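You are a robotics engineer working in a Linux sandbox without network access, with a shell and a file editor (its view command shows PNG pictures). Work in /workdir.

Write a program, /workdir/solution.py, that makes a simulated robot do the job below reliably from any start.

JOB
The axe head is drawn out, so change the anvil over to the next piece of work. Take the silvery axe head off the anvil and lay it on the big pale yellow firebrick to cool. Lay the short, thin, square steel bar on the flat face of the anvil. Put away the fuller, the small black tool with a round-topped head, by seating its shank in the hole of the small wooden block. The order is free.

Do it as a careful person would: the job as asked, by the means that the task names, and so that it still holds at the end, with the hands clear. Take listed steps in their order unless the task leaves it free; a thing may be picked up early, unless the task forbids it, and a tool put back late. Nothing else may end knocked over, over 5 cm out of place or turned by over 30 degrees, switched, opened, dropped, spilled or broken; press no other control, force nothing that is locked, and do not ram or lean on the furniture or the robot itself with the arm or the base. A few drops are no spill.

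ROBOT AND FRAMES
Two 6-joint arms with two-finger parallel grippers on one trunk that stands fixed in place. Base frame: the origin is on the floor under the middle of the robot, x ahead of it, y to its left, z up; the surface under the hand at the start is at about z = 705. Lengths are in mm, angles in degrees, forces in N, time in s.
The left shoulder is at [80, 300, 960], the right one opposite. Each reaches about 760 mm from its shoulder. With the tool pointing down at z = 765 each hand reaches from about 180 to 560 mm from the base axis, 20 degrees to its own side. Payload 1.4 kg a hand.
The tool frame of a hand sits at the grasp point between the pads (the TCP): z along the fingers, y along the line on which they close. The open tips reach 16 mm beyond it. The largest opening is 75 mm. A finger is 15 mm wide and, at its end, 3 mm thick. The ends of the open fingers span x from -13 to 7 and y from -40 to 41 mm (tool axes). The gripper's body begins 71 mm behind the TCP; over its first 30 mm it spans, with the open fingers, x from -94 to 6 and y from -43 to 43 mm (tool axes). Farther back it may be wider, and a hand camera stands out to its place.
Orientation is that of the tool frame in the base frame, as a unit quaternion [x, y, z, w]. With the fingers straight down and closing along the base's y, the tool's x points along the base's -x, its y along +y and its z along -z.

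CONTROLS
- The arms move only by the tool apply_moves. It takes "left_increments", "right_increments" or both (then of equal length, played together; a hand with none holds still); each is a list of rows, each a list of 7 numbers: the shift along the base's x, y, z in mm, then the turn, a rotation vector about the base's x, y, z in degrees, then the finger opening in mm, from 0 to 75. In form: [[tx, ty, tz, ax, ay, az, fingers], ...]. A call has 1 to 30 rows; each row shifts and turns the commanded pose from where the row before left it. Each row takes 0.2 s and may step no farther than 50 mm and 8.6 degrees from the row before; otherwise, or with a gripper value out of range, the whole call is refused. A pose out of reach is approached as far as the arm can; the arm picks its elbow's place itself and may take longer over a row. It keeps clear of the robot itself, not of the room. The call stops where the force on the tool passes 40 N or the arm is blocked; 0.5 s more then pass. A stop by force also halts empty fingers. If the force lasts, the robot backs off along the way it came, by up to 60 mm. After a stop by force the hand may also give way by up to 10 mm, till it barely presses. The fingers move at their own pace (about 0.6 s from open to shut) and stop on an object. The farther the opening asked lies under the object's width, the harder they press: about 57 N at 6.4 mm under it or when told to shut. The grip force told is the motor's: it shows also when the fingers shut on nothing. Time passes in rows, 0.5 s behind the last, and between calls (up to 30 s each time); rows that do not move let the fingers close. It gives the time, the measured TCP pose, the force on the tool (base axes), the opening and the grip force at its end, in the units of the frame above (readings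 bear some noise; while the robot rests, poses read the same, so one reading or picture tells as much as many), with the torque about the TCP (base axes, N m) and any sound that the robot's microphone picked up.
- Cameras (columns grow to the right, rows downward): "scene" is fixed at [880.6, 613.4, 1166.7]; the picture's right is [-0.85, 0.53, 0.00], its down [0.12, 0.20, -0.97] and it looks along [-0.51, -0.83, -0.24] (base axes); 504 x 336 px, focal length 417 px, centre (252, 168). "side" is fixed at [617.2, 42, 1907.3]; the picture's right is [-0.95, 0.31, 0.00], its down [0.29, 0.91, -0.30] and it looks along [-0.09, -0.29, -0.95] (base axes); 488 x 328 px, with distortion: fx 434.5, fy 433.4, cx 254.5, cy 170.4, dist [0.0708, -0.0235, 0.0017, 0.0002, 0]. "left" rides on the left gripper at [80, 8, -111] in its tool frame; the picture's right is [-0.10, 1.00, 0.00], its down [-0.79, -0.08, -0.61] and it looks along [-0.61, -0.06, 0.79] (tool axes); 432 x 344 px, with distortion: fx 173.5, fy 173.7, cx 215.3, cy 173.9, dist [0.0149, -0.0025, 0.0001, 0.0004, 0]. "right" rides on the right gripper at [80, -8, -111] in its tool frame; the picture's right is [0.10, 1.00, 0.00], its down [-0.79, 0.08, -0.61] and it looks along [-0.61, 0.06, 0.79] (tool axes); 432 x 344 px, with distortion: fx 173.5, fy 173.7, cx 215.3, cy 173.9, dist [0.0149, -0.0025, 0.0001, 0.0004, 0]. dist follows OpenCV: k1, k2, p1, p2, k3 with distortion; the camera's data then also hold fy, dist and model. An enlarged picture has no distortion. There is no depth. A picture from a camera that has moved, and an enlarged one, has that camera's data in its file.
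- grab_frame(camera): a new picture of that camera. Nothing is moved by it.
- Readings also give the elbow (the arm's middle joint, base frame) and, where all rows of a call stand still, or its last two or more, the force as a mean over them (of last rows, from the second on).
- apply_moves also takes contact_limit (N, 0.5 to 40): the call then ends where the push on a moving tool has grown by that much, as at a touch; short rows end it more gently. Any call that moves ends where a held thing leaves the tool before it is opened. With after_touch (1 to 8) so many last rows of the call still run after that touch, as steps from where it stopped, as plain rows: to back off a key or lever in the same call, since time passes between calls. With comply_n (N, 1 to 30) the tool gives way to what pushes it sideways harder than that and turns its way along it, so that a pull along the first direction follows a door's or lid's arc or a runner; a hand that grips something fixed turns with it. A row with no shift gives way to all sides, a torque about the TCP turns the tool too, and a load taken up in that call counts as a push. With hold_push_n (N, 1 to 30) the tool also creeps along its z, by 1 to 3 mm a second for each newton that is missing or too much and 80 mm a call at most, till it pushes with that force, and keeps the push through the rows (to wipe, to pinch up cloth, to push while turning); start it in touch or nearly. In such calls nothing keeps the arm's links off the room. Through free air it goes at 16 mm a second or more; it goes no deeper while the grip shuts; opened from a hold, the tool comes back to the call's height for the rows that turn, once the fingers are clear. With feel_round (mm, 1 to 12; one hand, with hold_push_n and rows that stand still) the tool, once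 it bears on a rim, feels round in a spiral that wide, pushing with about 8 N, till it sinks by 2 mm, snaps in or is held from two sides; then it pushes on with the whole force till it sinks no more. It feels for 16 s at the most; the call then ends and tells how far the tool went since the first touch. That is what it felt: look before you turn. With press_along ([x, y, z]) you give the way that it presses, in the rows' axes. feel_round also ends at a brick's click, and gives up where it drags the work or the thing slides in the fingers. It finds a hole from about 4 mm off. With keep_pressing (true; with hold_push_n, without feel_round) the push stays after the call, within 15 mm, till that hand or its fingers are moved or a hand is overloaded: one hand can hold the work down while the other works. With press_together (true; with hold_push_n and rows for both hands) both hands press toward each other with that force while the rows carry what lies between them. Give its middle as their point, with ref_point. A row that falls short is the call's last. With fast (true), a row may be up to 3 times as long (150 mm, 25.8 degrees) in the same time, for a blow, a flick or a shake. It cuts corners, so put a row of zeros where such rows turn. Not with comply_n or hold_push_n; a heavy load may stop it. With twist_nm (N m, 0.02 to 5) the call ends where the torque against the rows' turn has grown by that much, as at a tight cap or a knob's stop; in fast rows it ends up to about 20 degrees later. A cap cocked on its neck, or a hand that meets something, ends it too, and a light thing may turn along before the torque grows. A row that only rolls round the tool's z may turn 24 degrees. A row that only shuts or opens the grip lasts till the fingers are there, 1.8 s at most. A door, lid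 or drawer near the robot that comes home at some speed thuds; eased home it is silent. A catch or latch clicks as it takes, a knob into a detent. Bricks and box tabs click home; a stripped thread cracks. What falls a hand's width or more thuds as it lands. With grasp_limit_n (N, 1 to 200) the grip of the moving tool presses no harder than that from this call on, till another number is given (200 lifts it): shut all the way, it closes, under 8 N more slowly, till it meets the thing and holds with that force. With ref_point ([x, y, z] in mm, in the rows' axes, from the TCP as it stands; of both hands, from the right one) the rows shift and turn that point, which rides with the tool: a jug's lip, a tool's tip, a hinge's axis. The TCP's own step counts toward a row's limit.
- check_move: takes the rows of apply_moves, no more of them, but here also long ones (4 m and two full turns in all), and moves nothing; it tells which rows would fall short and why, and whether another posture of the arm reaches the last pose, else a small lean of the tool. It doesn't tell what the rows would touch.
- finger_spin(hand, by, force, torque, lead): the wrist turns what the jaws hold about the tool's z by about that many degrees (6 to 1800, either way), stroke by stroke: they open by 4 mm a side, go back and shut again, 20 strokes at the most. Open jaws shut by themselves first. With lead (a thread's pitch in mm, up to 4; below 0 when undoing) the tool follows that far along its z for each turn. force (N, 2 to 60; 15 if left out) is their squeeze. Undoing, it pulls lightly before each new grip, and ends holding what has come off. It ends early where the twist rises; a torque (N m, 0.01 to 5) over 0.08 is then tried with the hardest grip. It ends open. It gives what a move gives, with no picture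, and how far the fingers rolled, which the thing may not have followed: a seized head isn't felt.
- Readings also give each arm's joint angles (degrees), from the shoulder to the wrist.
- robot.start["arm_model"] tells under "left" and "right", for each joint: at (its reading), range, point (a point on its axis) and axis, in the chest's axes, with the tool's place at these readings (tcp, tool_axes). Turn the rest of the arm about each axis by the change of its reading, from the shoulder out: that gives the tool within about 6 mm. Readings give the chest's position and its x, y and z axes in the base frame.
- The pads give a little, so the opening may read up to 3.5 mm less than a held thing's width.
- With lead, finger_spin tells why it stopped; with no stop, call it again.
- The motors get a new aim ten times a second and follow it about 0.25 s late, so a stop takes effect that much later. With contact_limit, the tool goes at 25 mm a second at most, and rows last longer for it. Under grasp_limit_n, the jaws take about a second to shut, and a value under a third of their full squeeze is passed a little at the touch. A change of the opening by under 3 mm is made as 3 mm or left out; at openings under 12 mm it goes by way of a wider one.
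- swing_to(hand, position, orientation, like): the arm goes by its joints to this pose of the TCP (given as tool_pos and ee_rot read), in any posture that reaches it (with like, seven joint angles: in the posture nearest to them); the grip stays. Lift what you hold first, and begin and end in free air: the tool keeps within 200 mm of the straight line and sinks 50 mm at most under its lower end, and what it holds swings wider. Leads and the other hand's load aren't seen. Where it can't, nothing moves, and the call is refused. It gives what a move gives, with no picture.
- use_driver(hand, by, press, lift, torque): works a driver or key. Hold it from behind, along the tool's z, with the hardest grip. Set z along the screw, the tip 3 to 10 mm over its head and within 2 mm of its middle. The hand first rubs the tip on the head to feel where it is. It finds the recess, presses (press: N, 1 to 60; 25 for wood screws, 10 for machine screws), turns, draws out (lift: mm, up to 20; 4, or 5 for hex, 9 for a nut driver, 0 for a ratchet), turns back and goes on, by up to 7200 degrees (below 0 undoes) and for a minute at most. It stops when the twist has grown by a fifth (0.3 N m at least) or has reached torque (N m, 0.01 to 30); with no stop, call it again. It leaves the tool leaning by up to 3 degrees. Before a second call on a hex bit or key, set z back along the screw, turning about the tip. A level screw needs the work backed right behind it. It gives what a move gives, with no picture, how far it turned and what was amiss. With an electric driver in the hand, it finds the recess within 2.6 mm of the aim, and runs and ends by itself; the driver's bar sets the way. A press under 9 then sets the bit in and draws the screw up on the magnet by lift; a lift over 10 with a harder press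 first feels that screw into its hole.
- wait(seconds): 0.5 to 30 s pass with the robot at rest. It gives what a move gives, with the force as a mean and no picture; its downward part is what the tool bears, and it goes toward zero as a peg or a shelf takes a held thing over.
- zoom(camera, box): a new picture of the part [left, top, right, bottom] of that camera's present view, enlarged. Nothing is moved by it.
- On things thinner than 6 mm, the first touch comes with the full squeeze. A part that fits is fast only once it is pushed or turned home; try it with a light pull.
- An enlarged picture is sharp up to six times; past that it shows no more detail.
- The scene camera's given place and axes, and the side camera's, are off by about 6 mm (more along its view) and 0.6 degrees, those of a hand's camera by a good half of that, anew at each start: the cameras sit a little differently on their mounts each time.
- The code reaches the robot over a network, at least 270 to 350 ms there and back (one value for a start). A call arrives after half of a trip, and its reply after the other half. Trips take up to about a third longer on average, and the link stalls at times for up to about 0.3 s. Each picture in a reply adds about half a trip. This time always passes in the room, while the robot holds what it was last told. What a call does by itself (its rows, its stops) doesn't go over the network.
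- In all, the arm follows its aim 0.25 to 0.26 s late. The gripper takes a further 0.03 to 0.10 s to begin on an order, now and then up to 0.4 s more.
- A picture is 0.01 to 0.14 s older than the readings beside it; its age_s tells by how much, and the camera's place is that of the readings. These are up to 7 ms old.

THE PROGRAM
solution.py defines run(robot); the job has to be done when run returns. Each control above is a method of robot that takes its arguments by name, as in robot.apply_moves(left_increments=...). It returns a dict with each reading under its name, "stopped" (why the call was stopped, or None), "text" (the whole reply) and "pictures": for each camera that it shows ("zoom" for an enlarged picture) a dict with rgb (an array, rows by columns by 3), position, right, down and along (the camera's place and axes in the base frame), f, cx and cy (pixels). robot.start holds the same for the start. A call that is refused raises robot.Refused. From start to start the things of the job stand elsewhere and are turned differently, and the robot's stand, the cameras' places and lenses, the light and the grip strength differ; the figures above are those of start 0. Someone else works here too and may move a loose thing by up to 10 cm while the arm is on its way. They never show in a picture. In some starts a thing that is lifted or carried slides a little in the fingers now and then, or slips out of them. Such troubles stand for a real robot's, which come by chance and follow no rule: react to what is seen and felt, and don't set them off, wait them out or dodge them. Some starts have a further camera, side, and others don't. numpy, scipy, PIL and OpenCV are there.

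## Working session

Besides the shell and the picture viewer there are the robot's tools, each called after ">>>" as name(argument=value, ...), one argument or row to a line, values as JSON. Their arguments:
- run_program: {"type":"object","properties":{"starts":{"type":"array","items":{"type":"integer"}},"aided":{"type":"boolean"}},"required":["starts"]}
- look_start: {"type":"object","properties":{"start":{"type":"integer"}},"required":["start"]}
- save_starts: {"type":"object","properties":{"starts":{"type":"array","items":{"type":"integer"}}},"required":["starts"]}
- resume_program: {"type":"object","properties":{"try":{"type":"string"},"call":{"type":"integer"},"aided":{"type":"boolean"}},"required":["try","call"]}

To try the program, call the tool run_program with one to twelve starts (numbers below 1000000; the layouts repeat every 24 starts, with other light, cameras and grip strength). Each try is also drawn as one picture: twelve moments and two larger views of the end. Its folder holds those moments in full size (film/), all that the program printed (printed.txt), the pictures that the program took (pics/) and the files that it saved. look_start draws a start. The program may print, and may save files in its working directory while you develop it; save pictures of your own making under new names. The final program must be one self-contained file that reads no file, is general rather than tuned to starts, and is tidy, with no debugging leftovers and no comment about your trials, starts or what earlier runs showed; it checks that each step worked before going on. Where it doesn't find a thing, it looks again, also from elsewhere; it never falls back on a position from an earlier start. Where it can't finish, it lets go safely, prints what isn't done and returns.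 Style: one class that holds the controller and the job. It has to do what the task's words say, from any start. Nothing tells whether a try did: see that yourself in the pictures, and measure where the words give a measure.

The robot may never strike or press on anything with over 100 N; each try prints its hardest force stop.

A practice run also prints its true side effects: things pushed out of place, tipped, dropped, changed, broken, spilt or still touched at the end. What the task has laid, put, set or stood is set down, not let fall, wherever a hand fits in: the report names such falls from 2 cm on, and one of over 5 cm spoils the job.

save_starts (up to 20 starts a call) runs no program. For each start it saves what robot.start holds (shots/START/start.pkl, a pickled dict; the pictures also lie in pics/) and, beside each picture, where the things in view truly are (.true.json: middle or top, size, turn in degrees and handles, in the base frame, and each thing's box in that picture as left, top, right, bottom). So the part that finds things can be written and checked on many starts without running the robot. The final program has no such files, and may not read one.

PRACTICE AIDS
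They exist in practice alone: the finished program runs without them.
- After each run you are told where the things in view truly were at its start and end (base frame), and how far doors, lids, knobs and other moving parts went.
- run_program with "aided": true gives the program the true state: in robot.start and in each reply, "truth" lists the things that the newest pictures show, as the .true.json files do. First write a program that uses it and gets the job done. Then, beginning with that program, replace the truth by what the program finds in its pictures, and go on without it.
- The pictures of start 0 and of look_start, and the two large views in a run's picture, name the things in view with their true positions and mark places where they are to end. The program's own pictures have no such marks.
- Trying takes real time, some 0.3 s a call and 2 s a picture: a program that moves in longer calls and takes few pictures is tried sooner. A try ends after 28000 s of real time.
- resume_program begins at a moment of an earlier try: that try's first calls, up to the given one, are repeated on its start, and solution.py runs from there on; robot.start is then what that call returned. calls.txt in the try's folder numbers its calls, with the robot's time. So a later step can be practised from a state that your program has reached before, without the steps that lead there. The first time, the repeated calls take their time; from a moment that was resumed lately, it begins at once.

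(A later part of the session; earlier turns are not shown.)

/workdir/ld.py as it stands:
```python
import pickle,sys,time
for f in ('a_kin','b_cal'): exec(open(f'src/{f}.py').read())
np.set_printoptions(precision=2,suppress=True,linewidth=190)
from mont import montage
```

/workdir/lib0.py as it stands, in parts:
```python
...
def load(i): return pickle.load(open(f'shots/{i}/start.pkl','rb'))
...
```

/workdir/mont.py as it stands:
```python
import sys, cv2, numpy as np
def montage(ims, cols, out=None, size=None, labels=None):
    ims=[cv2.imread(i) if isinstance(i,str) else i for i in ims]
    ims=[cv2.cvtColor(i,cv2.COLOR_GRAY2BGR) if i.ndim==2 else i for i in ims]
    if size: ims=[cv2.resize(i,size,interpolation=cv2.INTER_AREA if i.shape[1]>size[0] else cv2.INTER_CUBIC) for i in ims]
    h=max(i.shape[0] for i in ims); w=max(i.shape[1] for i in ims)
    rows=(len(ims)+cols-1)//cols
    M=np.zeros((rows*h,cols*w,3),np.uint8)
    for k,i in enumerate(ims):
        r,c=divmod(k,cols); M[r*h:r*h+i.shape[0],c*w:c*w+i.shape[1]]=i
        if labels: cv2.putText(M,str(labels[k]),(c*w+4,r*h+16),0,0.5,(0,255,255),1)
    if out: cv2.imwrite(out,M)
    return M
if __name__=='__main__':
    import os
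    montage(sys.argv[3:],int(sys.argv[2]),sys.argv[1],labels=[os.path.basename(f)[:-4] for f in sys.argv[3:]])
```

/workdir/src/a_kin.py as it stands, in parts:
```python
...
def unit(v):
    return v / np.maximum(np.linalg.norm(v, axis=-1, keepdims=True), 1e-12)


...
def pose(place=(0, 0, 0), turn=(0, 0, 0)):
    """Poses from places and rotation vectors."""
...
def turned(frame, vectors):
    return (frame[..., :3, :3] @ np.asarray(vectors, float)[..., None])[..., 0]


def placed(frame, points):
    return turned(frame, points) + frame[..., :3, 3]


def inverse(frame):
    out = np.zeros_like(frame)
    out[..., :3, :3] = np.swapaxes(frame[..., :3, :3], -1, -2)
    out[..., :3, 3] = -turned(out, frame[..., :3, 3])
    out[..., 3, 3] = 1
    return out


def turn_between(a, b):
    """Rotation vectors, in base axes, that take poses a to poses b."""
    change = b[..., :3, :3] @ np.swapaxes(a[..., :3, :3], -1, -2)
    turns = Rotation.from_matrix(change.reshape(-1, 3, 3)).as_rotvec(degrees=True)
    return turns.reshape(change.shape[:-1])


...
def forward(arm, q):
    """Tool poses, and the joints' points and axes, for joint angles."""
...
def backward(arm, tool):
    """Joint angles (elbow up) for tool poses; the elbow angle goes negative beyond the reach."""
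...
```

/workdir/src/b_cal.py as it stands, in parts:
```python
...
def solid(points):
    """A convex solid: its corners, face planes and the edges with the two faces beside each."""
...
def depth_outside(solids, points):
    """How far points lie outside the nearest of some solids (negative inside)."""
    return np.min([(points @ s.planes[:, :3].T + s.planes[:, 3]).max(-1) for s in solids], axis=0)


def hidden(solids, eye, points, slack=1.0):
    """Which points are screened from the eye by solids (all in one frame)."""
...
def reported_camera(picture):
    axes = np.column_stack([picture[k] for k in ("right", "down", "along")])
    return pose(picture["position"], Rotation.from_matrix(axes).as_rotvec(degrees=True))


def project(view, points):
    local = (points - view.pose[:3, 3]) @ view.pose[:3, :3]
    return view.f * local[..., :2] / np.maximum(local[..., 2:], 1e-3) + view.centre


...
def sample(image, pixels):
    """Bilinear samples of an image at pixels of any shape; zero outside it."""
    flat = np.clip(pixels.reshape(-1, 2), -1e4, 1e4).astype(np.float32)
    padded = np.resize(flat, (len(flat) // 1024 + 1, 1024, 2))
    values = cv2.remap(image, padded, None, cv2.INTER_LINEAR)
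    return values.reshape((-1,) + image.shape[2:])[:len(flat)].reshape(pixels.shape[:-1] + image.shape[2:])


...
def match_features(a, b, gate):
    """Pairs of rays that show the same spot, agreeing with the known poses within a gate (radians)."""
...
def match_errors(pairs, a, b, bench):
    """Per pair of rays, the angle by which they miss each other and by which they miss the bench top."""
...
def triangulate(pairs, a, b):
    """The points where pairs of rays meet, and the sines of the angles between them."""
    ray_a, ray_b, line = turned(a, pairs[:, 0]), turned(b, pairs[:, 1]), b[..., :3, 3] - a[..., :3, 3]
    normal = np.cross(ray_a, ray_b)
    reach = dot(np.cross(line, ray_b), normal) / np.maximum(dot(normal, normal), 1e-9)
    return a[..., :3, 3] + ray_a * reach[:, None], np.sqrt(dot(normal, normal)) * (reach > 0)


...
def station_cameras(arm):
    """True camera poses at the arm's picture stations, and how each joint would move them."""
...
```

View /workdir/pics/a.png

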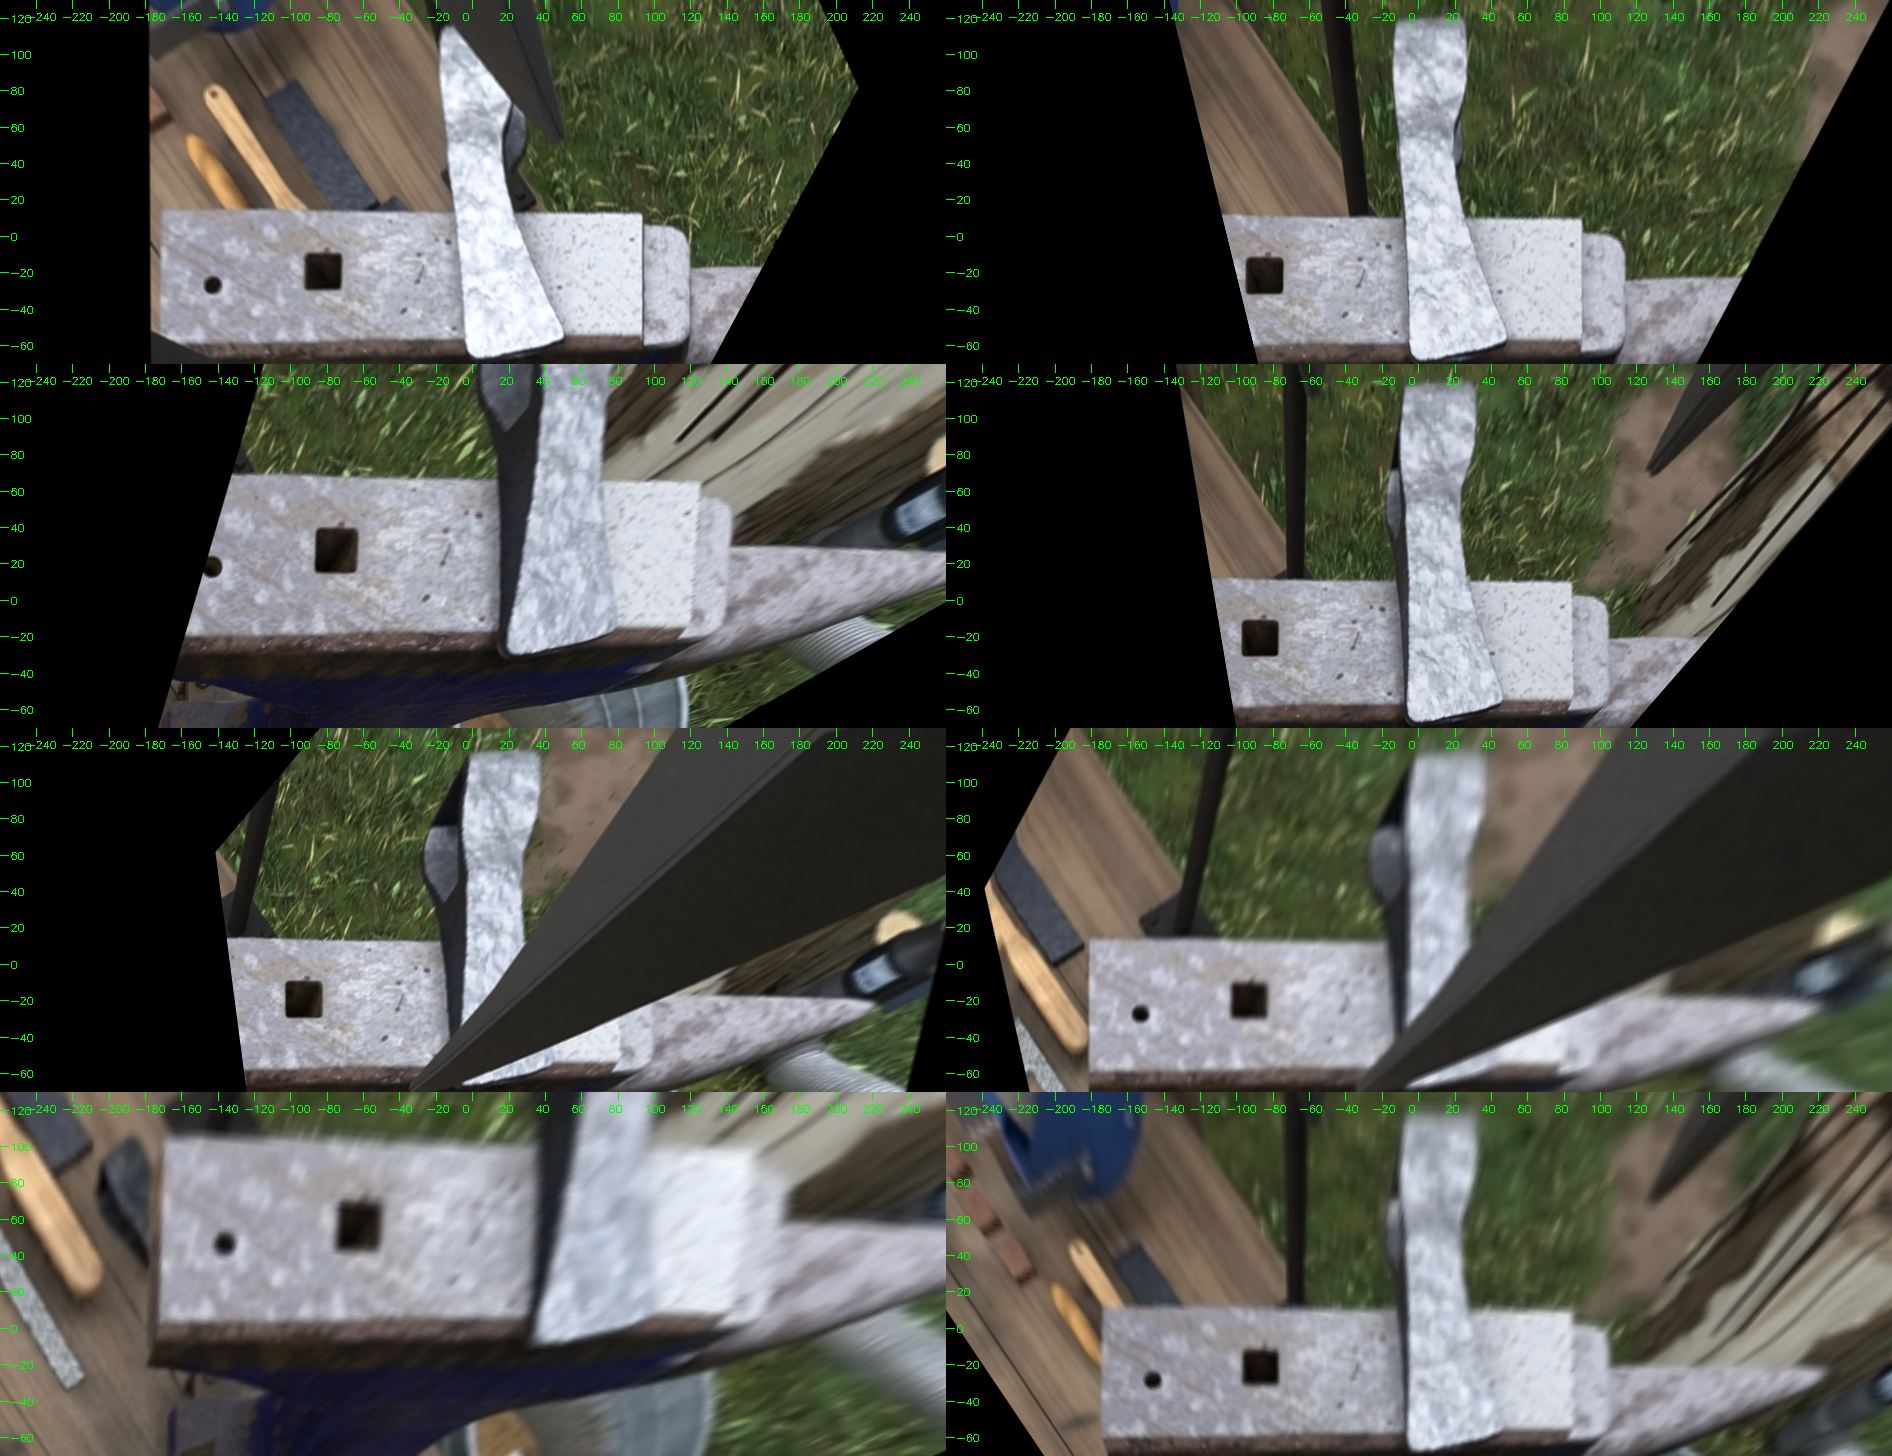

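```bash
cd /workdir && cut -c1-230 runs/007_start0/printed.txt | head -40; cat exp3.py | head -50; python3 t_cal.py 007_start0 | cut -c1-200
```

```text
def run(robot):
    import builtins; pr=builtins.print; globals()['print']=lambda *a,**k:None
    h=H(robot); T=dict(h.truth); F=[]
    def polar(a,r,z): return np.array([60+r*np.cos(np.radians(a)),-300+r*np.sin(np.radians(a)),z])
    def go(p,R,hand='right',**k):
        q0=h.q(hand); h.go(p,R,h=hand,rel='cmd',**k); F.append(dict(hand=hand,p=np.array(p,float),R=R,q0=q0,q=h.q(hand),pose=h.pose(hand),F=h.last[hand+'_contact_force'],stopped=h.last['stopped']))
    def zoomat(cam,X,mag,tag):
        p=h.shot(cam,tag=tag); Y=np.c_[p['right'],p['down'],p['along']].T@(np.array(X)-p['position']); u=p['f']*Y[:2]/Y[2]+[p['cx'],p['cy']]
        Hh,W=p['rgb'].shape[:2]; w,hh=W/mag/2,Hh/mag/2; u=np.clip(u,[w,hh],[W-w,Hh-hh]); h.shot(cam,box=[u[0]-w,u[1]-hh,u[0]+w,u[1]+hh],tag=tag+'z')
    for hd,g in ((-57,75),(33,75),(33,15)):
        go([400,300,990],tool(hd,0),'left',gap=g,still=4); zoomat('scene',[400,300,1070],1.6,f'grip{hd}_{g}')
    go([300,330,950],tool(0,0),'left',gap=75)
    p,R=h.pose(); go(p+[0,0,90],R)
    def view(p,R,tag,X=None,mag=2):
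        go(p,R)
        if X is None: h.shot(tag=tag)
        else: zoomat('right',X,mag,tag)
    for a in (-30,-5,20): view(polar(a,350,1070),tool(a,20),f's20_{a}')
    for a in (25,-15): view(polar(a,330,1000),tool(a,0),f's0_{a}')
    ax=np.array(T['axe head forging']['centre'])
    view(polar(-5,440,1030),tool(-5,20,70),'ax0',ax,2.5)
    view(polar(-20,500,1080),tool(-10,33,-70),'ax1',ax,2.5)
    view(polar(-25,500,1100),tool(-25,38),'ax2',ax,2.5)
    view(polar(10,500,1100),tool(-10,38),'ax3',ax,2.5)
    view(polar(-9,540,1040),tool(-9,36),'ax4',ax,2.5)
    view(polar(5,540,1000),tool(-25,40,40),'ax5',ax,2)
    view(ax+[-70,-15,55],tool(11,58),'ax6',ax,2)
    view(ax+[-70,45,45],tool(-30,58),'ax7',ax,2)
    view(ax+[-70,-85,45],tool(35,58),'ax8',ax,2)
    go(polar(0,380,1000),tool(0,30))
    f=np.array(T['bottom fuller']['centre'])
    view(f+[-110,-50,130],tool(20,15),'ful1',f,4)
    view(f+[-50,0,60],tool(0,42),'ful2',f,3)
    view(f+[-45,-30,80],tool(60,30),'ful3',f,3)
    view(f+[-55,20,60],tool(-20,45),'ful4',f,3)
    go(polar(0,380,950),tool(0,25))
    b=np.array(T['hole in the wooden block']['top'])+[0,0,25]
    view(b+[-20,20,150],tool(-45,0),'blk1',b,3)
    view(b+[-30,30,80],tool(-45,40),'blk2',b,2.5)
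    view(b+[-30,20,130],tool(0,10),'blk3',b,3)
    view(b+[-10,50,130],tool(-85,10),'blk4',b,3)
    b=np.array(T['short square bar']['centre'])
    view(b+[-50,50,120],tool(-45,22),'bar1',b,2)
    rng=np.random.default_rng(1)
    for k in range(14):
        a=rng.uniform(-25,35); p=polar(a,rng.uniform(330,450),rng.uniform(880,980)); R=tool(a+rng.uniform(-30,30),rng.uniform(10,50))
        go(p,R)
        if k%2==0:
            d=rng.normal(size=3); d*=3/np.linalg.norm(d)
            for j in (1,2,3,4,3,2,1,0): go(p+j*d,R)
007_start0 4.634650707244873 0.2732868194580078
 n 3280 med 0.29586052364765636 onbench 0.1448170731707317 slack rms [0.08 0.05 0.06 0.05 0.05 0.06]
  off [ 0.    1.04 -0.71  3.21  1.92 -2.31] sag [ 0.    0.07 -0.08  0.35 -0.02 -0.  ] play [ 0.  0. -0.  0.  0. -0.] 
  cam [ 0.44  0.65 -3.5   0.06  0.17  0.07] bench -4.45909118550322
    s20_-30  [-0.08 -0.04  0.05  0.11  0.03  0.14] [-30.2  11.7  70.5  77.7  89.6  -0.3] [ 0.    6.76  5.16  0.79  0.01 -0.  ]
    s20_-5   [-0.05 -0.06  0.03  0.09 -0.01  0.03] [-5.2 11.1 71.4 77.1 89.7  0.1] [ 0.    6.69  5.17  0.8   0.   -0.  ]
    s20_20   [ 0.02  0.01  0.02  0.03  0.05 -0.  ] [19.9 10.9 71.1 77.3 89.6  0.2] [ 0.    6.66  5.17  0.81  0.01 -0.  ]
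    s0_25    [-0.04 -0.03 -0.04 -0.07  0.01 -0.01] [24.9 22.6 72.  84.6 89.9  0.1] [ 0.    7.89  4.85  0.22  0.   -0.  ]
    s0_-15   [-0.    0.02 -0.03 -0.04 -0.01 -0.04] [-15.1  22.6  72.5  84.7  90.3  -0.4] [ 0.    7.88  4.84  0.2  -0.   -0.  ]
    ax0      [-0.11  0.06  0.01 -0.    0.03 -0.03] [-11.3  25.   65.3  70.3  87.6  64. ] [ 0.    8.67  5.34  0.77  0.03 -0.  ]
    ax1      [ 0.03 -0.03 -0.09 -0.04  0.08  0.  ] [-16.   29.1  52.6  66.4  87.  -75. ] [ 0.    9.29  5.45  1.1   0.03 -0.  ]
    ax2      [ 0.02 -0.03 -0.09 -0.06 -0.09  0.1 ] [-24.8  37.9  29.6  74.1  89.8  -0.4] [ 0.    9.88  5.04  1.25  0.   -0.  ]
    ax3      [-0.    0.02  0.01  0.01  0.01  0.01] [ 12.8  42.4  19.2  79.5 103.4  18.2] [ 0.   10.05  4.73  1.25 -0.14 -0.  ]
    ax4      [-0.02 -0.05  0.01 -0.05  0.06 -0.07] [-8.9 46.6 27.6 68.4 90.4  0.3] [ 0.   11.05  5.31  1.23 -0.   -0.  ]
    ax5      [-0.08  0.   -0.02  0.03  0.04 -0.  ] [  7.   33.4  65.1  46.9 109.8  65.3] [ 0.   10.16  5.81  1.14 -0.21 -0.  ]
    ax6      [-0.   -0.06 -0.06 -0.    0.02 -0.  ] [-17.   35.7  73.   16.1  66.9 -15.6] [ 0.   10.8   6.19  1.51  0.17 -0.  ]
    ax7      [-0.07 -0.04 -0.04 -0.04  0.    0.03] [ -0.4  34.   77.7  13.1 114.5  16.3] [ 0.   10.57  6.16  1.51 -0.18 -0.  ]
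    ax8      [ 0.02  0.18  0.12  0.06  0.02 -0.01] [-27.3  64.6  19.1  56.   43.1 -42.2] [ 0.   12.68  5.55  1.14  0.42 -0.  ]
    ful1     [-0.04 -0.01 -0.02  0.    0.08 -0.14] [36.7 39.6 74.8 51.2 96.4 17.4] [ 0.   10.27  5.24  0.63 -0.08 -0.  ]
    ful2     [ 0.05  0.01 -0.04 -0.02  0.   -0.05] [ 42.7  46.8  84.8  15.7 118.4  36.3] [ 0.   10.98  5.22  1.07 -0.3  -0.  ]
    ful3     [ 0.07 -0.05 -0.02  0.01 -0.05  0.02] [ 32.   45.2  79.5  27.1  78.5 -23.1] [ 0.   10.99  5.39  1.    0.13 -0.  ]
    ful4     [-0.08 -0.06  0.    0.02  0.03  0.05] [ 47.2  57.5  64.5  38.7 131.4  62. ] [ 0.   11.82  5.17  0.7  -0.47 -0.  ]
    blk1     [ 0.14  0.04 -0.07 -0.07 -0.04 -0.08] [-21.3  42.2  66.7  71.3  91.9  24.6] [ 0.   10.17  4.87  0.19 -0.02 -0.  ]
    blk2     [-0.04  0.05  0.1   0.04  0.03 -0.05] [-12.3  20.1 127.6  -1.2 111.9  27.8] [ 0.    7.2   4.49  1.11 -0.23 -0.  ]
    blk3     [ 0.12  0.05  0.1   0.02 -0.09 -0.05] [-18.4  30.   90.8  48.9  89.2 -16.6] [ 0.    8.94  5.    0.51  0.01 -0.  ]
    blk4     [-0.06  0.01  0.09  0.02 -0.08  0.09] [-16.7  33.7  84.8  59.3  99.9  69.5] [ 0.    9.18  4.8   0.26 -0.13 -0.  ]
    bar1     [ 0.22  0.05 -0.03 -0.03 -0.11  0.07] [-17.6  47.5  70.6  43.3 102.   27.2] [ 0.   11.11  5.29  0.74 -0.15 -0.  ]
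 n 3280 med 0.29214910854536735 onbench 0.14817073170731707 slack rms [0.08 0.05 0.06 0.04 0.05 0.06]
  off [ 0.    1.1  -0.71  3.05  1.93 -2.32] sag [ 0.    0.07 -0.08  0.33 -0.04 -0.  ] play [ 0.    0.   -0.    0.17  0.02 -0.  ] 
  cam [ 0.47  0.78 -3.4   0.07  0.17  0.06] bench -5.330995282836951
```

```bash
cd /workdir && python3 - <<'EOF'
exec(open('ld.py').read())
arm=pickle.load(open('runs/007_start0/arm.pkl','rb'))
for i,s in enumerate(arm.stations):
    n=(arm.links==i).any(1).sum(); rd=s.views[0].p['read']
    print(s.tag.ljust(8),n,s.mount[:3,3],rd['time_s'],s.views[0].p.get('age_s'),rd['right_tool_pos'],rd['right_contact_force'],rd['stopped'],s.views[0].pose[:3,3],s.views[0].p['position'])
C=station_cameras(arm)[0]
P,sn=triangulate(arm.pairs,C[arm.links[:,0]],C[arm.links[:,1]])
F=pose([682,-401,920],[0,0,-79]); L=placed(inverse(F),P)
k=(sn>0.1)&(abs(L[:,0])<180)&(abs(L[:,1])<60)&(abs(L[:,2])<40)
print(k.sum(),np.percentile(L[k,2],[5,25,50,75,95]))
k=(sn>0.15)&(abs(P[:,2]-705)<20); print(k.sum(),np.percentile(P[k,2],[5,25,50,75,95]))
A=np.c_[P[k,:2]-[450,-200],np.ones(k.sum())]; print(np.linalg.lstsq(A,P[k,2],rcond=None)[0]*[57.3,57.3,1])
EOF
grep -n "" runs/007_start0/calls.txt | sed -n 20,40p | cut -c1-200
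```

```text
s20_-30  300 [  80.12   -7.8  -111.42] 18.6 0.05 [362.5, -475.2, 1070.3] [-1.8, 1.1, -1.2] None [ 251.41 -428.37 1152.91] [ 259.7 -425.6 1147.6]
s20_-5   495 [  80.29   -7.93 -111.55] 21.2 0.035 [406.9, -330.5, 1069.6] [-4.0, 0.9, -4.4] None [ 286.17 -334.68 1151.98] [ 292.5 -328.6 1146.6]
s20_20   379 [  79.93   -8.05 -111.27] 23.7 0.026 [387.0, -180.6, 1072.0] [-1.2, -0.5, -1.3] None [ 279.23 -235.15 1153.41] [ 282.2 -227.2 1148.3]
s0_25    281 [  80.33   -7.58 -111.63] 25.8 0.049 [358.8, -160.7, 1003.0] [-2.3, -0.6, -0.8] None [ 288.93 -209.1  1120.39] [ 287.8 -202.2 1113.6]
s0_-15   370 [  80.57   -8.02 -111.95] 28.7 0.023 [375.7, -386.7, 1001.4] [-3.7, 1.5, -2.9] None [ 292.5  -379.   1119.85] [ 295.7 -373.1 1113.1]
ax0      647 [  80.79   -7.53 -111.46] 32.0 0.052 [498.4, -340.0, 1026.5] [2.8, -0.6, 1.7] None [ 428.11 -263.99 1113.97] [ 434.8 -261.6 1120.5]
ax1      363 [  80.14   -8.15 -111.48] 38.0 0.039 [531.8, -470.6, 1073.7] [4.3, -0.6, 2.3] None [ 441.18 -537.45 1157.39] [ 443.3 -533.7 1158. ]
ax2      461 [  79.79   -7.66 -111.65] 42.3 0.044 [514.4, -509.4, 1101.7] [1.8, -0.1, 1.7] None [ 381.22 -464.28 1136.91] [ 390.9 -462.1 1139.9]
ax3      510 [  78.01   -5.63 -105.21] 46.1 0.032 [555.5, -213.0, 1111.9] [-6.9, -1.0, -1.7] None [ 419.97 -205.54 1134.71] [ 428.4 -198.1 1140.7]
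ax4      628 [  79.49   -7.56 -111.6 ] 49.3 0.051 [595.5, -384.8, 1048.8] [2.7, 0.5, 2.2] None [ 455.17 -376.14 1084.25] [ 465.  -370.8 1088.7]
ax5      128 [  79.62   -7.71 -111.84] 53.0 0.022 [598.4, -253.2, 992.7] [5.2, 1.0, 1.5] None [ 497.51 -164.89 1024.64] [ 506.5 -160.3 1036.8]
ax6      55 [  79.83   -8.31 -111.24] 57.2 0.025 [641.3, -421.5, 985.6] [-9.3, 3.0, -2.0] None [ 498.68 -459.55  967.3 ] [ 508.6 -454.3  976.3]
ax7      58 [  79.6    -7.77 -111.36] 60.4 0.051 [642.2, -362.0, 978.2] [-6.6, -0.2, -0.6] None [ 507.74 -306.15  959.03] [ 519.5 -301.2  967.7]
ax8      30 [  83.69   -4.88 -110.42] 64.3 0.035 [645.0, -488.1, 979.0] [-4.8, 2.6, 0.2] None [ 519.41 -569.7   950.  ] [ 530.9 -565.9  965.5]
ful1     74 [  80.4    -7.92 -111.38] 70.8 0.033 [428.5, -32.7, 872.9] [-4.9, -4.4, -1.5] None [325.12 -81.01 959.79] [327.9 -71.1 959.1]
ful2     49 [  80.7    -7.8  -111.04] 73.7 0.024 [488.6, 19.4, 808.0] [-2.2, -1.5, 3.1] None [345.82   4.01 828.91] [353.9  16.4 836. ]
ful3     26 [  80.2    -8.22 -111.62] 77.3 0.051 [493.2, -10.4, 824.5] [-5.7, -3.1, 1.1] None [ 427.93 -130.34  879.18] [ 431.6 -119.9  881.2]
ful4     39 [  80.03   -7.55 -111.59] 81.8 0.03 [483.6, 39.3, 803.7] [-6.4, -11.1, 2.2] None [347.31  69.47 817.38] [355.7  83.2 826.8]
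blk1     477 [  80.22   -8.15 -111.74] 88.7 0.04 [444.5, -436.7, 892.6] [4.5, -1.6, 1.8] None [ 377.58 -383.4  1005.2 ] [ 384.4 -380.9 1003.5]
blk2     61 [  80.46   -8.16 -111.77] 91.9 0.04 [431.6, -425.3, 814.7] [3.9, -1.3, -1.1] None [ 321.96 -334.59  848.72] [ 335.9 -332.7  850.4]
blk3     355 [  80.23   -7.86 -111.67] 95.4 0.038 [431.5, -434.4, 870.7] [-4.2, 1.3, -0.2] None [ 326.39 -439.55  971.15] [ 332.5 -435.2  966.8]
blk4     391 [  80.31   -8.04 -111.81] 100.0 0.019 [450.9, -404.6, 870.3] [-4.7, 0.7, -0.4] None [ 429.53 -306.53  962.51] [ 439.  -306.6  966.5]
bar1     383 [  79.98   -7.92 -111.89] 103.2 0.049 [530.9, -464.8, 835.5] [-5.2, 0.9, 0.6] None [ 436.4  -383.79  906.54] [ 447.6 -383.9  909.3]
713 [-28.5  -12.14  -8.58  -3.77  20.79]
600 [689.98 697.35 701.85 711.09 722.57]
[  0.63  -0.75 701.22]
20:20 28.7 s apply_moves
21:21 29.0 s grab_frame
22:22 32.0 s apply_moves
23:23 32.4 s grab_frame
24:24 32.8 s zoom
25:25 38.0 s apply_moves
26:26 38.3 s grab_frame
27:27 38.7 s zoom
28:28 42.3 s apply_moves
29:29 42.7 s grab_frame
30:30 43.2 s zoom
31:31 46.1 s apply_moves
32:32 46.4 s grab_frame
33:33 46.9 s zoom
34:34 49.3 s apply_moves
35:35 49.6 s grab_frame
36:36 50.1 s zoom
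37:37 53.0 s apply_moves
38:38 53.4 s grab_frame
39:39 53.9 s zoom
40:40 57.2 s apply_moves
```

```bash
cd /workdir && python3 - <<'EOF'
exec(open('ld.py').read())
arm=pickle.load(open('runs/007_start0/arm.pkl','rb'))
for i in (9,10,11,12,13,14,21,22):
    v=arm.views[i]; c=reported_camera(v.p); s=arm.stations[v.station]; t=forward(arm,s.q)[0]
    nominal=arm.stations[1].mount
    print(v.tag,c[:3,3],turn_between(t@nominal,c),backward(arm,c@inverse(nominal))-s.q,v.p['age_s'])
EOF
```

```text
ax2 [ 390.9 -462.1 1139.9] [ 0.01 -0.03  0.01] [ 0.04  0.31 -0.66  0.32  0.    0.04] 0.044
ax2z [ 390.9 -462.1 1139.9] [ 0.01 -0.03  0.  ] [ 0.04  0.31 -0.66  0.33  0.    0.04] 0.026
ax3 [ 428.4 -198.1 1140.7] [ 0.14 -0.86  0.05] [ 0.02  1.33 -1.63 -0.57  0.03 -0.06] 0.032
ax3z [ 429.2 -197.9 1138.9] [ 0.09 -0.61  0.03] [ 0.02  1.22 -0.87 -0.98  0.03 -0.04] 0.04
ax4 [ 465.  -370.8 1088.7] [-0.06 -0.16 -0.01] [ 0.06  0.29 -0.68  0.23  0.07  0.03] 0.051
ax4z [ 465.  -370.8 1088.6] [-0.06 -0.16 -0.01] [ 0.06  0.25 -0.59  0.18  0.07  0.03] 0.02
ax8 [ 530.9 -565.9  965.5] [ 0.62  1.04 -0.03] [ 0.07 -0.09  0.83  0.34  0.    0.18] 0.035
ax8z [ 531.1 -566.   965.8] [ 0.58  0.97 -0.03] [ 0.07 -0.02  0.62  0.39  0.01  0.18] 0.04
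```

```bash
cd /workdir && python3 - <<'EOF'
exec(open('ld.py').read())
from scipy.optimize import least_squares
arm=pickle.load(open('runs/007_start0/arm.pkl','rb'))
for i in (9,10,11,12,13,14,15,17,19,21,22):
    v=arm.views[i]; PR=[];PO=[]
    for o in arm.views:
        if o.station not in(v.station,8):
            pr=match_features(v,o,0.3); PR.append(pr); PO+=[o.pose]*len(pr)
    PR=np.concatenate(PR); PO=np.array(PO)
    if len(PR)<15: print(v.tag,len(PR)); continue
    def cam(x):
        c=pose(turn=x[3:])@v.pose; c[:3,3]=v.pose[:3,3]+x[:3]; return c
    x=np.zeros(6)
    for sc in (0.05,0.01,0.003): x=least_squares(lambda x:np.r_[match_errors(PR,cam(x),PO,700)[:,0],x[:3]*1e-4],x,loss='cauchy',f_scale=sc).x
    print(v.tag,len(PR),x,np.median(abs(match_errors(PR,cam(x),PO,700)[:,0]))*250)
montage([arm.views[i].rgb[::-1,::-1,::-1].copy() for i in (11,12,13)],3,'pics/a.png')
print(arm.views[12].p['box'],arm.views[12].f,arm.views[12].centre)
EOF
```

```text
ax2 172 [ 0.75 -0.57  2.06 -0.11  0.27  0.14] 0.2341479022788582
ax2z 259 [ 0.36 -2.48  1.99  0.11  0.25  0.33] 0.07523444682309006
ax3 229 [ -5.09  -3.04 -17.98  -1.32   5.83   0.18] 0.18500420484280644
ax3z 282 [ -3.88  -1.92 -14.19  -0.77   3.44   0.18] 0.1204066918231278
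ax4 193 [-1.11 -0.38  0.09  0.1  -0.17 -0.03] 0.2155920436234823
ax4z 228 [-1.08 -0.87 -0.21  0.13 -0.16  0.05] 0.09109389615087442
ax5 10
ax6 46 [-11.13  -0.21   2.12   3.67  -2.31  -1.13] 5.336427717177489
ax7 24 [ 34.75 -10.81  21.35 -12.98  20.55  15.08] 0.8697860652653541
ax8 10
ax8z 47 [-3.11  0.03  2.27  0.06  0.55 -0.33] 0.29190271878012175
[np.float64(39.734259516837085), np.float64(22.42159371117954), np.float64(212.5342595168371), np.float64(160.02159371117955)] 436.0 [439.  377.6]
```

View /workdir/pics/a.png

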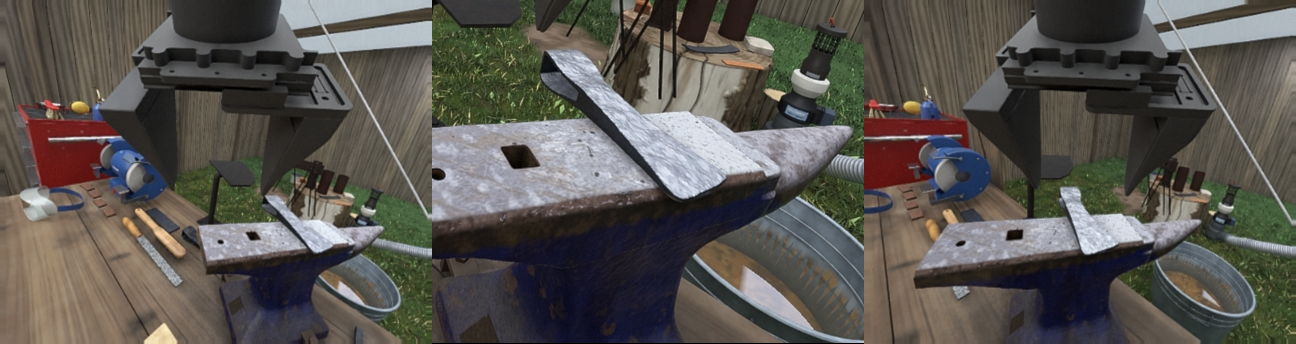

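```bash
cd /workdir && cat > src/c_fit.py <<'EOF'


# ---------------------------------------------------------------- fitting shapes to pictures

def shape_from(parts, piece):
    """A shape of convex parts, with its outer edges cut into short pieces."""
    pieces = []
    for part in parts:
        others = [p for p in parts if p is not part]
        for (a, b), sides in zip(part.ends, part.sides):
            count = max(1, round(np.linalg.norm(b - a) / piece))
            for share in (np.arange(count) + 0.5) / count:
                if not others or depth_outside(others, a + share * (b - a)) > 0.2:
                    pieces.append([a + share * (b - a), (b - a) / count, *sides])
    pieces = np.array(pieces)
    return Record(parts=parts, middles=pieces[:, 0], runs=pieces[:, 1], sides=pieces[:, 2:],
                  corners=np.concatenate([p.corners for p in parts]))


def outline(shape, frame, view, screens):
    """The edge pieces that a view shows, with their pixel normals pointing outward."""
    eye = placed(inverse(frame), view.pose[:3, 3])
    facing = dot(shape.sides, (eye - shape.middles)[:, None]) > 0
    rim = facing.sum(1) == 1
    keep = rim | facing.all(1) & (dot(shape.sides[:, 0], shape.sides[:, 1]) < 0.7)
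    keep[keep] = ~hidden(shape.parts, eye, shape.middles[keep], 0.3)
    points = placed(frame, shape.middles[keep])
    pixels = project(view, points)
    seen = sample(view.clear, pixels) > 0.9
    for other, place in screens:
        back = inverse(place)
        seen &= ~hidden(other.parts, placed(back, view.pose[:3, 3]), placed(back, points), -1.5)
    keep[keep] = seen
    points, pixels = points[seen], pixels[seen]
    runs = project(view, points + turned(frame, shape.runs[keep])) - pixels
    normals = unit(runs[:, ::-1] * [1, -1])
    outward = project(view, points + turned(frame, shape.sides[keep].sum(1))) - pixels
    return Record(points=points, pixels=pixels, runs=runs, rim=rim[keep],
                  normals=normals * np.where(dot(normals, outward) < 0, -1, 1)[:, None],
                  scale=view.f / np.maximum((points - view.pose[:3, 3]) @ view.pose[:3, 2], 5))


def profiles(image, edge, offsets):
    """An image across each edge piece, averaged along the piece."""
    across = edge.pixels[:, None] + offsets[..., None] * edge.normals[:, None]
    return sample(image, across[:, :, None] + edge.runs[:, None, None] * np.linspace(-0.4, 0.4, 4)[:, None]).mean(2)


def nearest_steps(view, edge, reach):
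    """How far (pixels) from each piece the picture's tone steps, and how clearly (0 to 1)."""
    step = np.maximum(reach * edge.scale / 6, 0.7)
    tones = profiles(view.tone, edge, step[:, None] * np.arange(-8, 9))
    rise = np.linalg.norm(tones[:, 2:] - tones[:, :-2], axis=-1)
    best = 1 + (rise * np.exp(-np.linspace(-1, 1, 15) ** 2))[:, 1:-1].argmax(1)
    left, peak, right = (rise[np.arange(len(best)), best + k] for k in (-1, 0, 1))
    fine = np.clip((right - left) / np.maximum(4 * peak - 2 * left - 2 * right, 1e-6), -1, 1)
    return (best - 7 + fine) * step, peak ** 2 / (peak ** 2 + 0.15 ** 2)


def fit_pose(shape, frame, views, spread, reaches, screens=()):
    """Move a shape onto the edges in the views; spread says how freely it shifts and turns."""
    moved, score, normal = np.zeros(6), 0.0, np.diag(np.asarray(spread, float) ** -2)
    start = frame
    for reach in reaches:
        slopes, gaps, weights, lengths, slack = [], [], [], [], []
        for view in views:
            edge = outline(shape, frame, view, screens)
            gap, clarity = nearest_steps(view, edge, reach)
            push = np.column_stack([edge.normals, -dot(edge.normals, edge.pixels - view.centre) / view.f]) @ view.pose[:3, :3].T
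            slopes.append(np.hstack([push, np.radians(np.cross(edge.points - frame[:3, 3], push))]))
            gaps.append(gap / edge.scale)
            weights.append(clarity)
            lengths.append(np.linalg.norm(edge.runs, axis=1) / edge.scale * np.where(edge.rim, 1, 0.4))
            slack.append(0.5 + 0.7 / edge.scale)
        slopes, gaps, weights, lengths, slack = map(np.concatenate, (slopes, gaps, weights, lengths, slack))
        if len(gaps) < 6:
            return Record(frame=frame, score=0.0)
        change = np.zeros(6)
        for tolerance in (reach, reach / 2, reach / 4):
            misfit = (gaps - slopes @ change) / np.maximum(tolerance, slack)
            trust = weights * lengths / 10 / slack ** 2 / (1 + misfit ** 2) ** 2
            change = np.linalg.solve(normal + (slopes.T * trust) @ slopes, slopes.T @ (trust * gaps) - normal @ moved)
        score = np.average(weights / (1 + ((gaps - slopes @ change) / slack) ** 2), weights=lengths)
        moved += change
        frame = pose(turn=moved[3:]) @ start
        frame[:3, 3] = start[:3, 3] + moved[:3]
    return Record(frame=frame, score=score)
EOF
cat > ld.py <<'EOF'
import pickle,sys,time,glob
for f in sorted(glob.glob('src/[a-e]_*.py')): exec(compile(open(f).read(),f,'exec'))
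np.set_printoptions(precision=2,suppress=True,linewidth=190)
from mont import montage
def draw(v,items,box=None,mag=2,flip=True):
    im=cv2.resize(v.rgb[...,::-1],None,fx=mag,fy=mag,interpolation=cv2.INTER_CUBIC); im=np.uint8(255*(im/255.)**0.7); P=[]
    for sh,F in items:
        e=outline(sh,F,v,()); P.append(e.pixels)
        for p,r,rim in zip(e.pixels,e.runs,e.rim):
            a=((p-r*.3+.5)*mag-.5)*8; b=((p+r*.3+.5)*mag-.5)*8
            cv2.line(im,tuple(np.int32(a).tolist()),tuple(np.int32(b).tolist()),(0,255,0) if rim else (0,200,255),1,cv2.LINE_AA,3)
    if box and len(P[0]):
        c=(P[0].min(0)+P[0].max(0))/2*mag; h=(P[0].max(0)-P[0].min(0)).max()*mag*box/2
        M=np.array([[1,0,h-c[0]],[0,1,h-c[1]]])*(200/h); im=cv2.warpAffine(im,M,(400,400),flags=cv2.INTER_LINEAR)
    return im[::-1,::-1].copy() if flip else im
def describe(F): return f'{F[:3,3]} yaw {np.degrees(np.arctan2(F[1,0],F[0,0])):.1f} tilt {np.degrees(np.arccos(np.clip(F[2,2],-1,1))):.1f}'
EOF
cat > m1.py <<'EOF'
exec(open('ld.py').read())
from scipy.optimize import least_squares
arm=pickle.load(open('runs/007_start0/arm.pkl','rb'))
for v in arm.views: v.tone=np.log(v.rgb.astype(np.float32)+12)
def measure(make,p0,F,views,spread,iters=6,reach=2.,perview=1.0):
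    p=np.array(p0,float); n=len(p); Fs=[F]*len(views)
    for it in range(iters):
        sh=make(p); F=fit_pose(sh,F,views,spread,[8,4,2,2] if it==0 else [2,2]).frame
        Fs=[fit_pose(sh,F,[v],[perview]*3+[.3]*3,[3,2,1.5]).frame for v in views]
        obs=[]
        for v,G in zip(views,Fs):
            e=outline(sh,G,v,()); gap,cl=nearest_steps(v,e,reach); L=placed(inverse(G),e.points)
            idx=cKDTree(sh.middles).query(L)[1]; obs.append((idx,e.pixels+gap[:,None]*e.normals,e.normals,cl/e.scale,cl))
        # corner-following displacement of the pieces
        D=[]
        for k in range(n):
            s2=make(p+np.eye(n)[k]*0.01); j=cKDTree(s2.middles).query(sh.middles)[1]; d=(s2.middles[j]-sh.middles)/0.01; d[np.linalg.norm(d,axis=1)>8]=0; D.append(d)
        D=np.array(D)
        def res(x):
            M=sh.middles+np.einsum('k,kni->ni',x[:n],D); r=[x[:n]*0.05]
            for i,(v,G,(idx,px,nr,w,cl)) in enumerate(zip(views,Fs,obs)):
                y=x[n+12+6*i-6:n+12+6*i]; g=x[n:n+6]; H=F@pose(g[:3],g[3:])@pose(y[:3],y[3:])
                r+=[dot(project(v,placed(H,M[idx]))-px,nr)*w, y*np.r_[[.3/perview]*3,[1]*3]]
            return np.concatenate(r)
        s=least_squares(res,np.zeros(n+6+6*len(views)),loss='cauchy',f_scale=0.4); p+=s.x[:n]; F=F@pose(s.x[n:n+3],s.x[n+3:n+6])
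        print(p,describe(F),np.median(abs(s.fun)))
    sh=make(p); return sh,[fit_pose(sh,F,[v],[perview]*3+[.3]*3,[3,2,1.5]).frame for v in views]
def fuller(p):
    sh,h0,h1,w,l,r,top=p; c=top-r
    prof=[(w,h0),(w,h1)]+[(r*np.cos(np.radians(a)),c+r*np.sin(np.radians(a))) for a in (31,50,70,90)]
    head=solid([(x,s*y,z) for x in(-l,l) for s in(-1,1) for y,z in prof])
    return shape_from([head,solid(corners((-sh,sh),(-sh,sh),(0,h0)))],5.0)
def block(p):
    a,b,h,hole=p; hole/=2
    return shape_from([solid(corners((-a,-hole),(-b,b),(0,h))),solid(corners((hole,a),(-b,b),(0,h))),solid(corners((-hole,hole),(hole,b),(0,h))),solid(corners((-hole,hole),(-b,-hole),(0,h)))],7.0)
if __name__=='__main__':
    V=[arm.views[i] for i in (24,26,28,30)]
    sh,Fs=measure(fuller,[9.5,36,46,20,22,8,70],pose([532,8,701],[0,0,0]),V,[20,20,10,.5,.5,20])
    ims=[draw(v,[(sh,F)],1.2) for v,F in zip(V,Fs)]
    V=[arm.views[i] for i in (32,34,36,38)]
    sh,Fs=measure(block,[37,37,45,21],pose([455,-460,701],[0,0,-135]),V,[20,20,10,.5,.5,20])
    ims+=[draw(v,[(sh,F)],1.2) for v,F in zip(V,Fs)]
    montage(ims,4,'pics/a.png')
EOF
python3 m1.py
```

```text
[ 8.79 36.67 47.98 19.97 21.53 12.19 70.82] [524.25   9.8  695.36] yaw -0.2 tilt 0.3 0.1241927241888125
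[ 8.81 36.57 48.1  19.96 21.54 11.35 71.21] [524.14   9.84 695.38] yaw -0.2 tilt 0.3 0.10950876389259613
[ 8.81 36.59 48.06 19.96 21.51 11.41 71.23] [524.17   9.83 695.38] yaw -0.2 tilt 0.3 0.10752231513841595
[ 8.81 36.58 48.07 19.96 21.51 11.42 71.22] [524.18   9.83 695.37] yaw -0.2 tilt 0.3 0.10849611943905885
[ 8.81 36.58 48.06 19.96 21.51 11.42 71.22] [524.18   9.83 695.37] yaw -0.2 tilt 0.3 0.10840511244314202
[ 8.81 36.58 48.06 19.96 21.51 11.42 71.22] [524.18   9.83 695.37] yaw -0.2 tilt 0.3 0.10897573324190649
[36.61 35.03 44.45 20.81] [ 450.85 -463.56  699.74] yaw -135.1 tilt 0.9 0.0639379395073524
[35.91 34.63 42.05 20.84] [ 449.6  -462.11  703.66] yaw -135.4 tilt 1.4 0.04897045678673988
[34.77 34.55 41.7  20.8 ] [ 448.66 -462.24  704.74] yaw -135.4 tilt 1.5 0.05165768333105372
[34.63 34.75 43.07 20.96] [ 448.9  -464.67  700.98] yaw -135.4 tilt 1.4 0.06352282401439904
[34.66 34.79 43.27 21.04] [ 448.87 -464.73  700.65] yaw -135.4 tilt 1.4 0.054930493746696486
[34.5  34.77 42.98 21.03] [ 448.87 -464.53  701.23] yaw -135.4 tilt 1.4 0.05962233023263408
```

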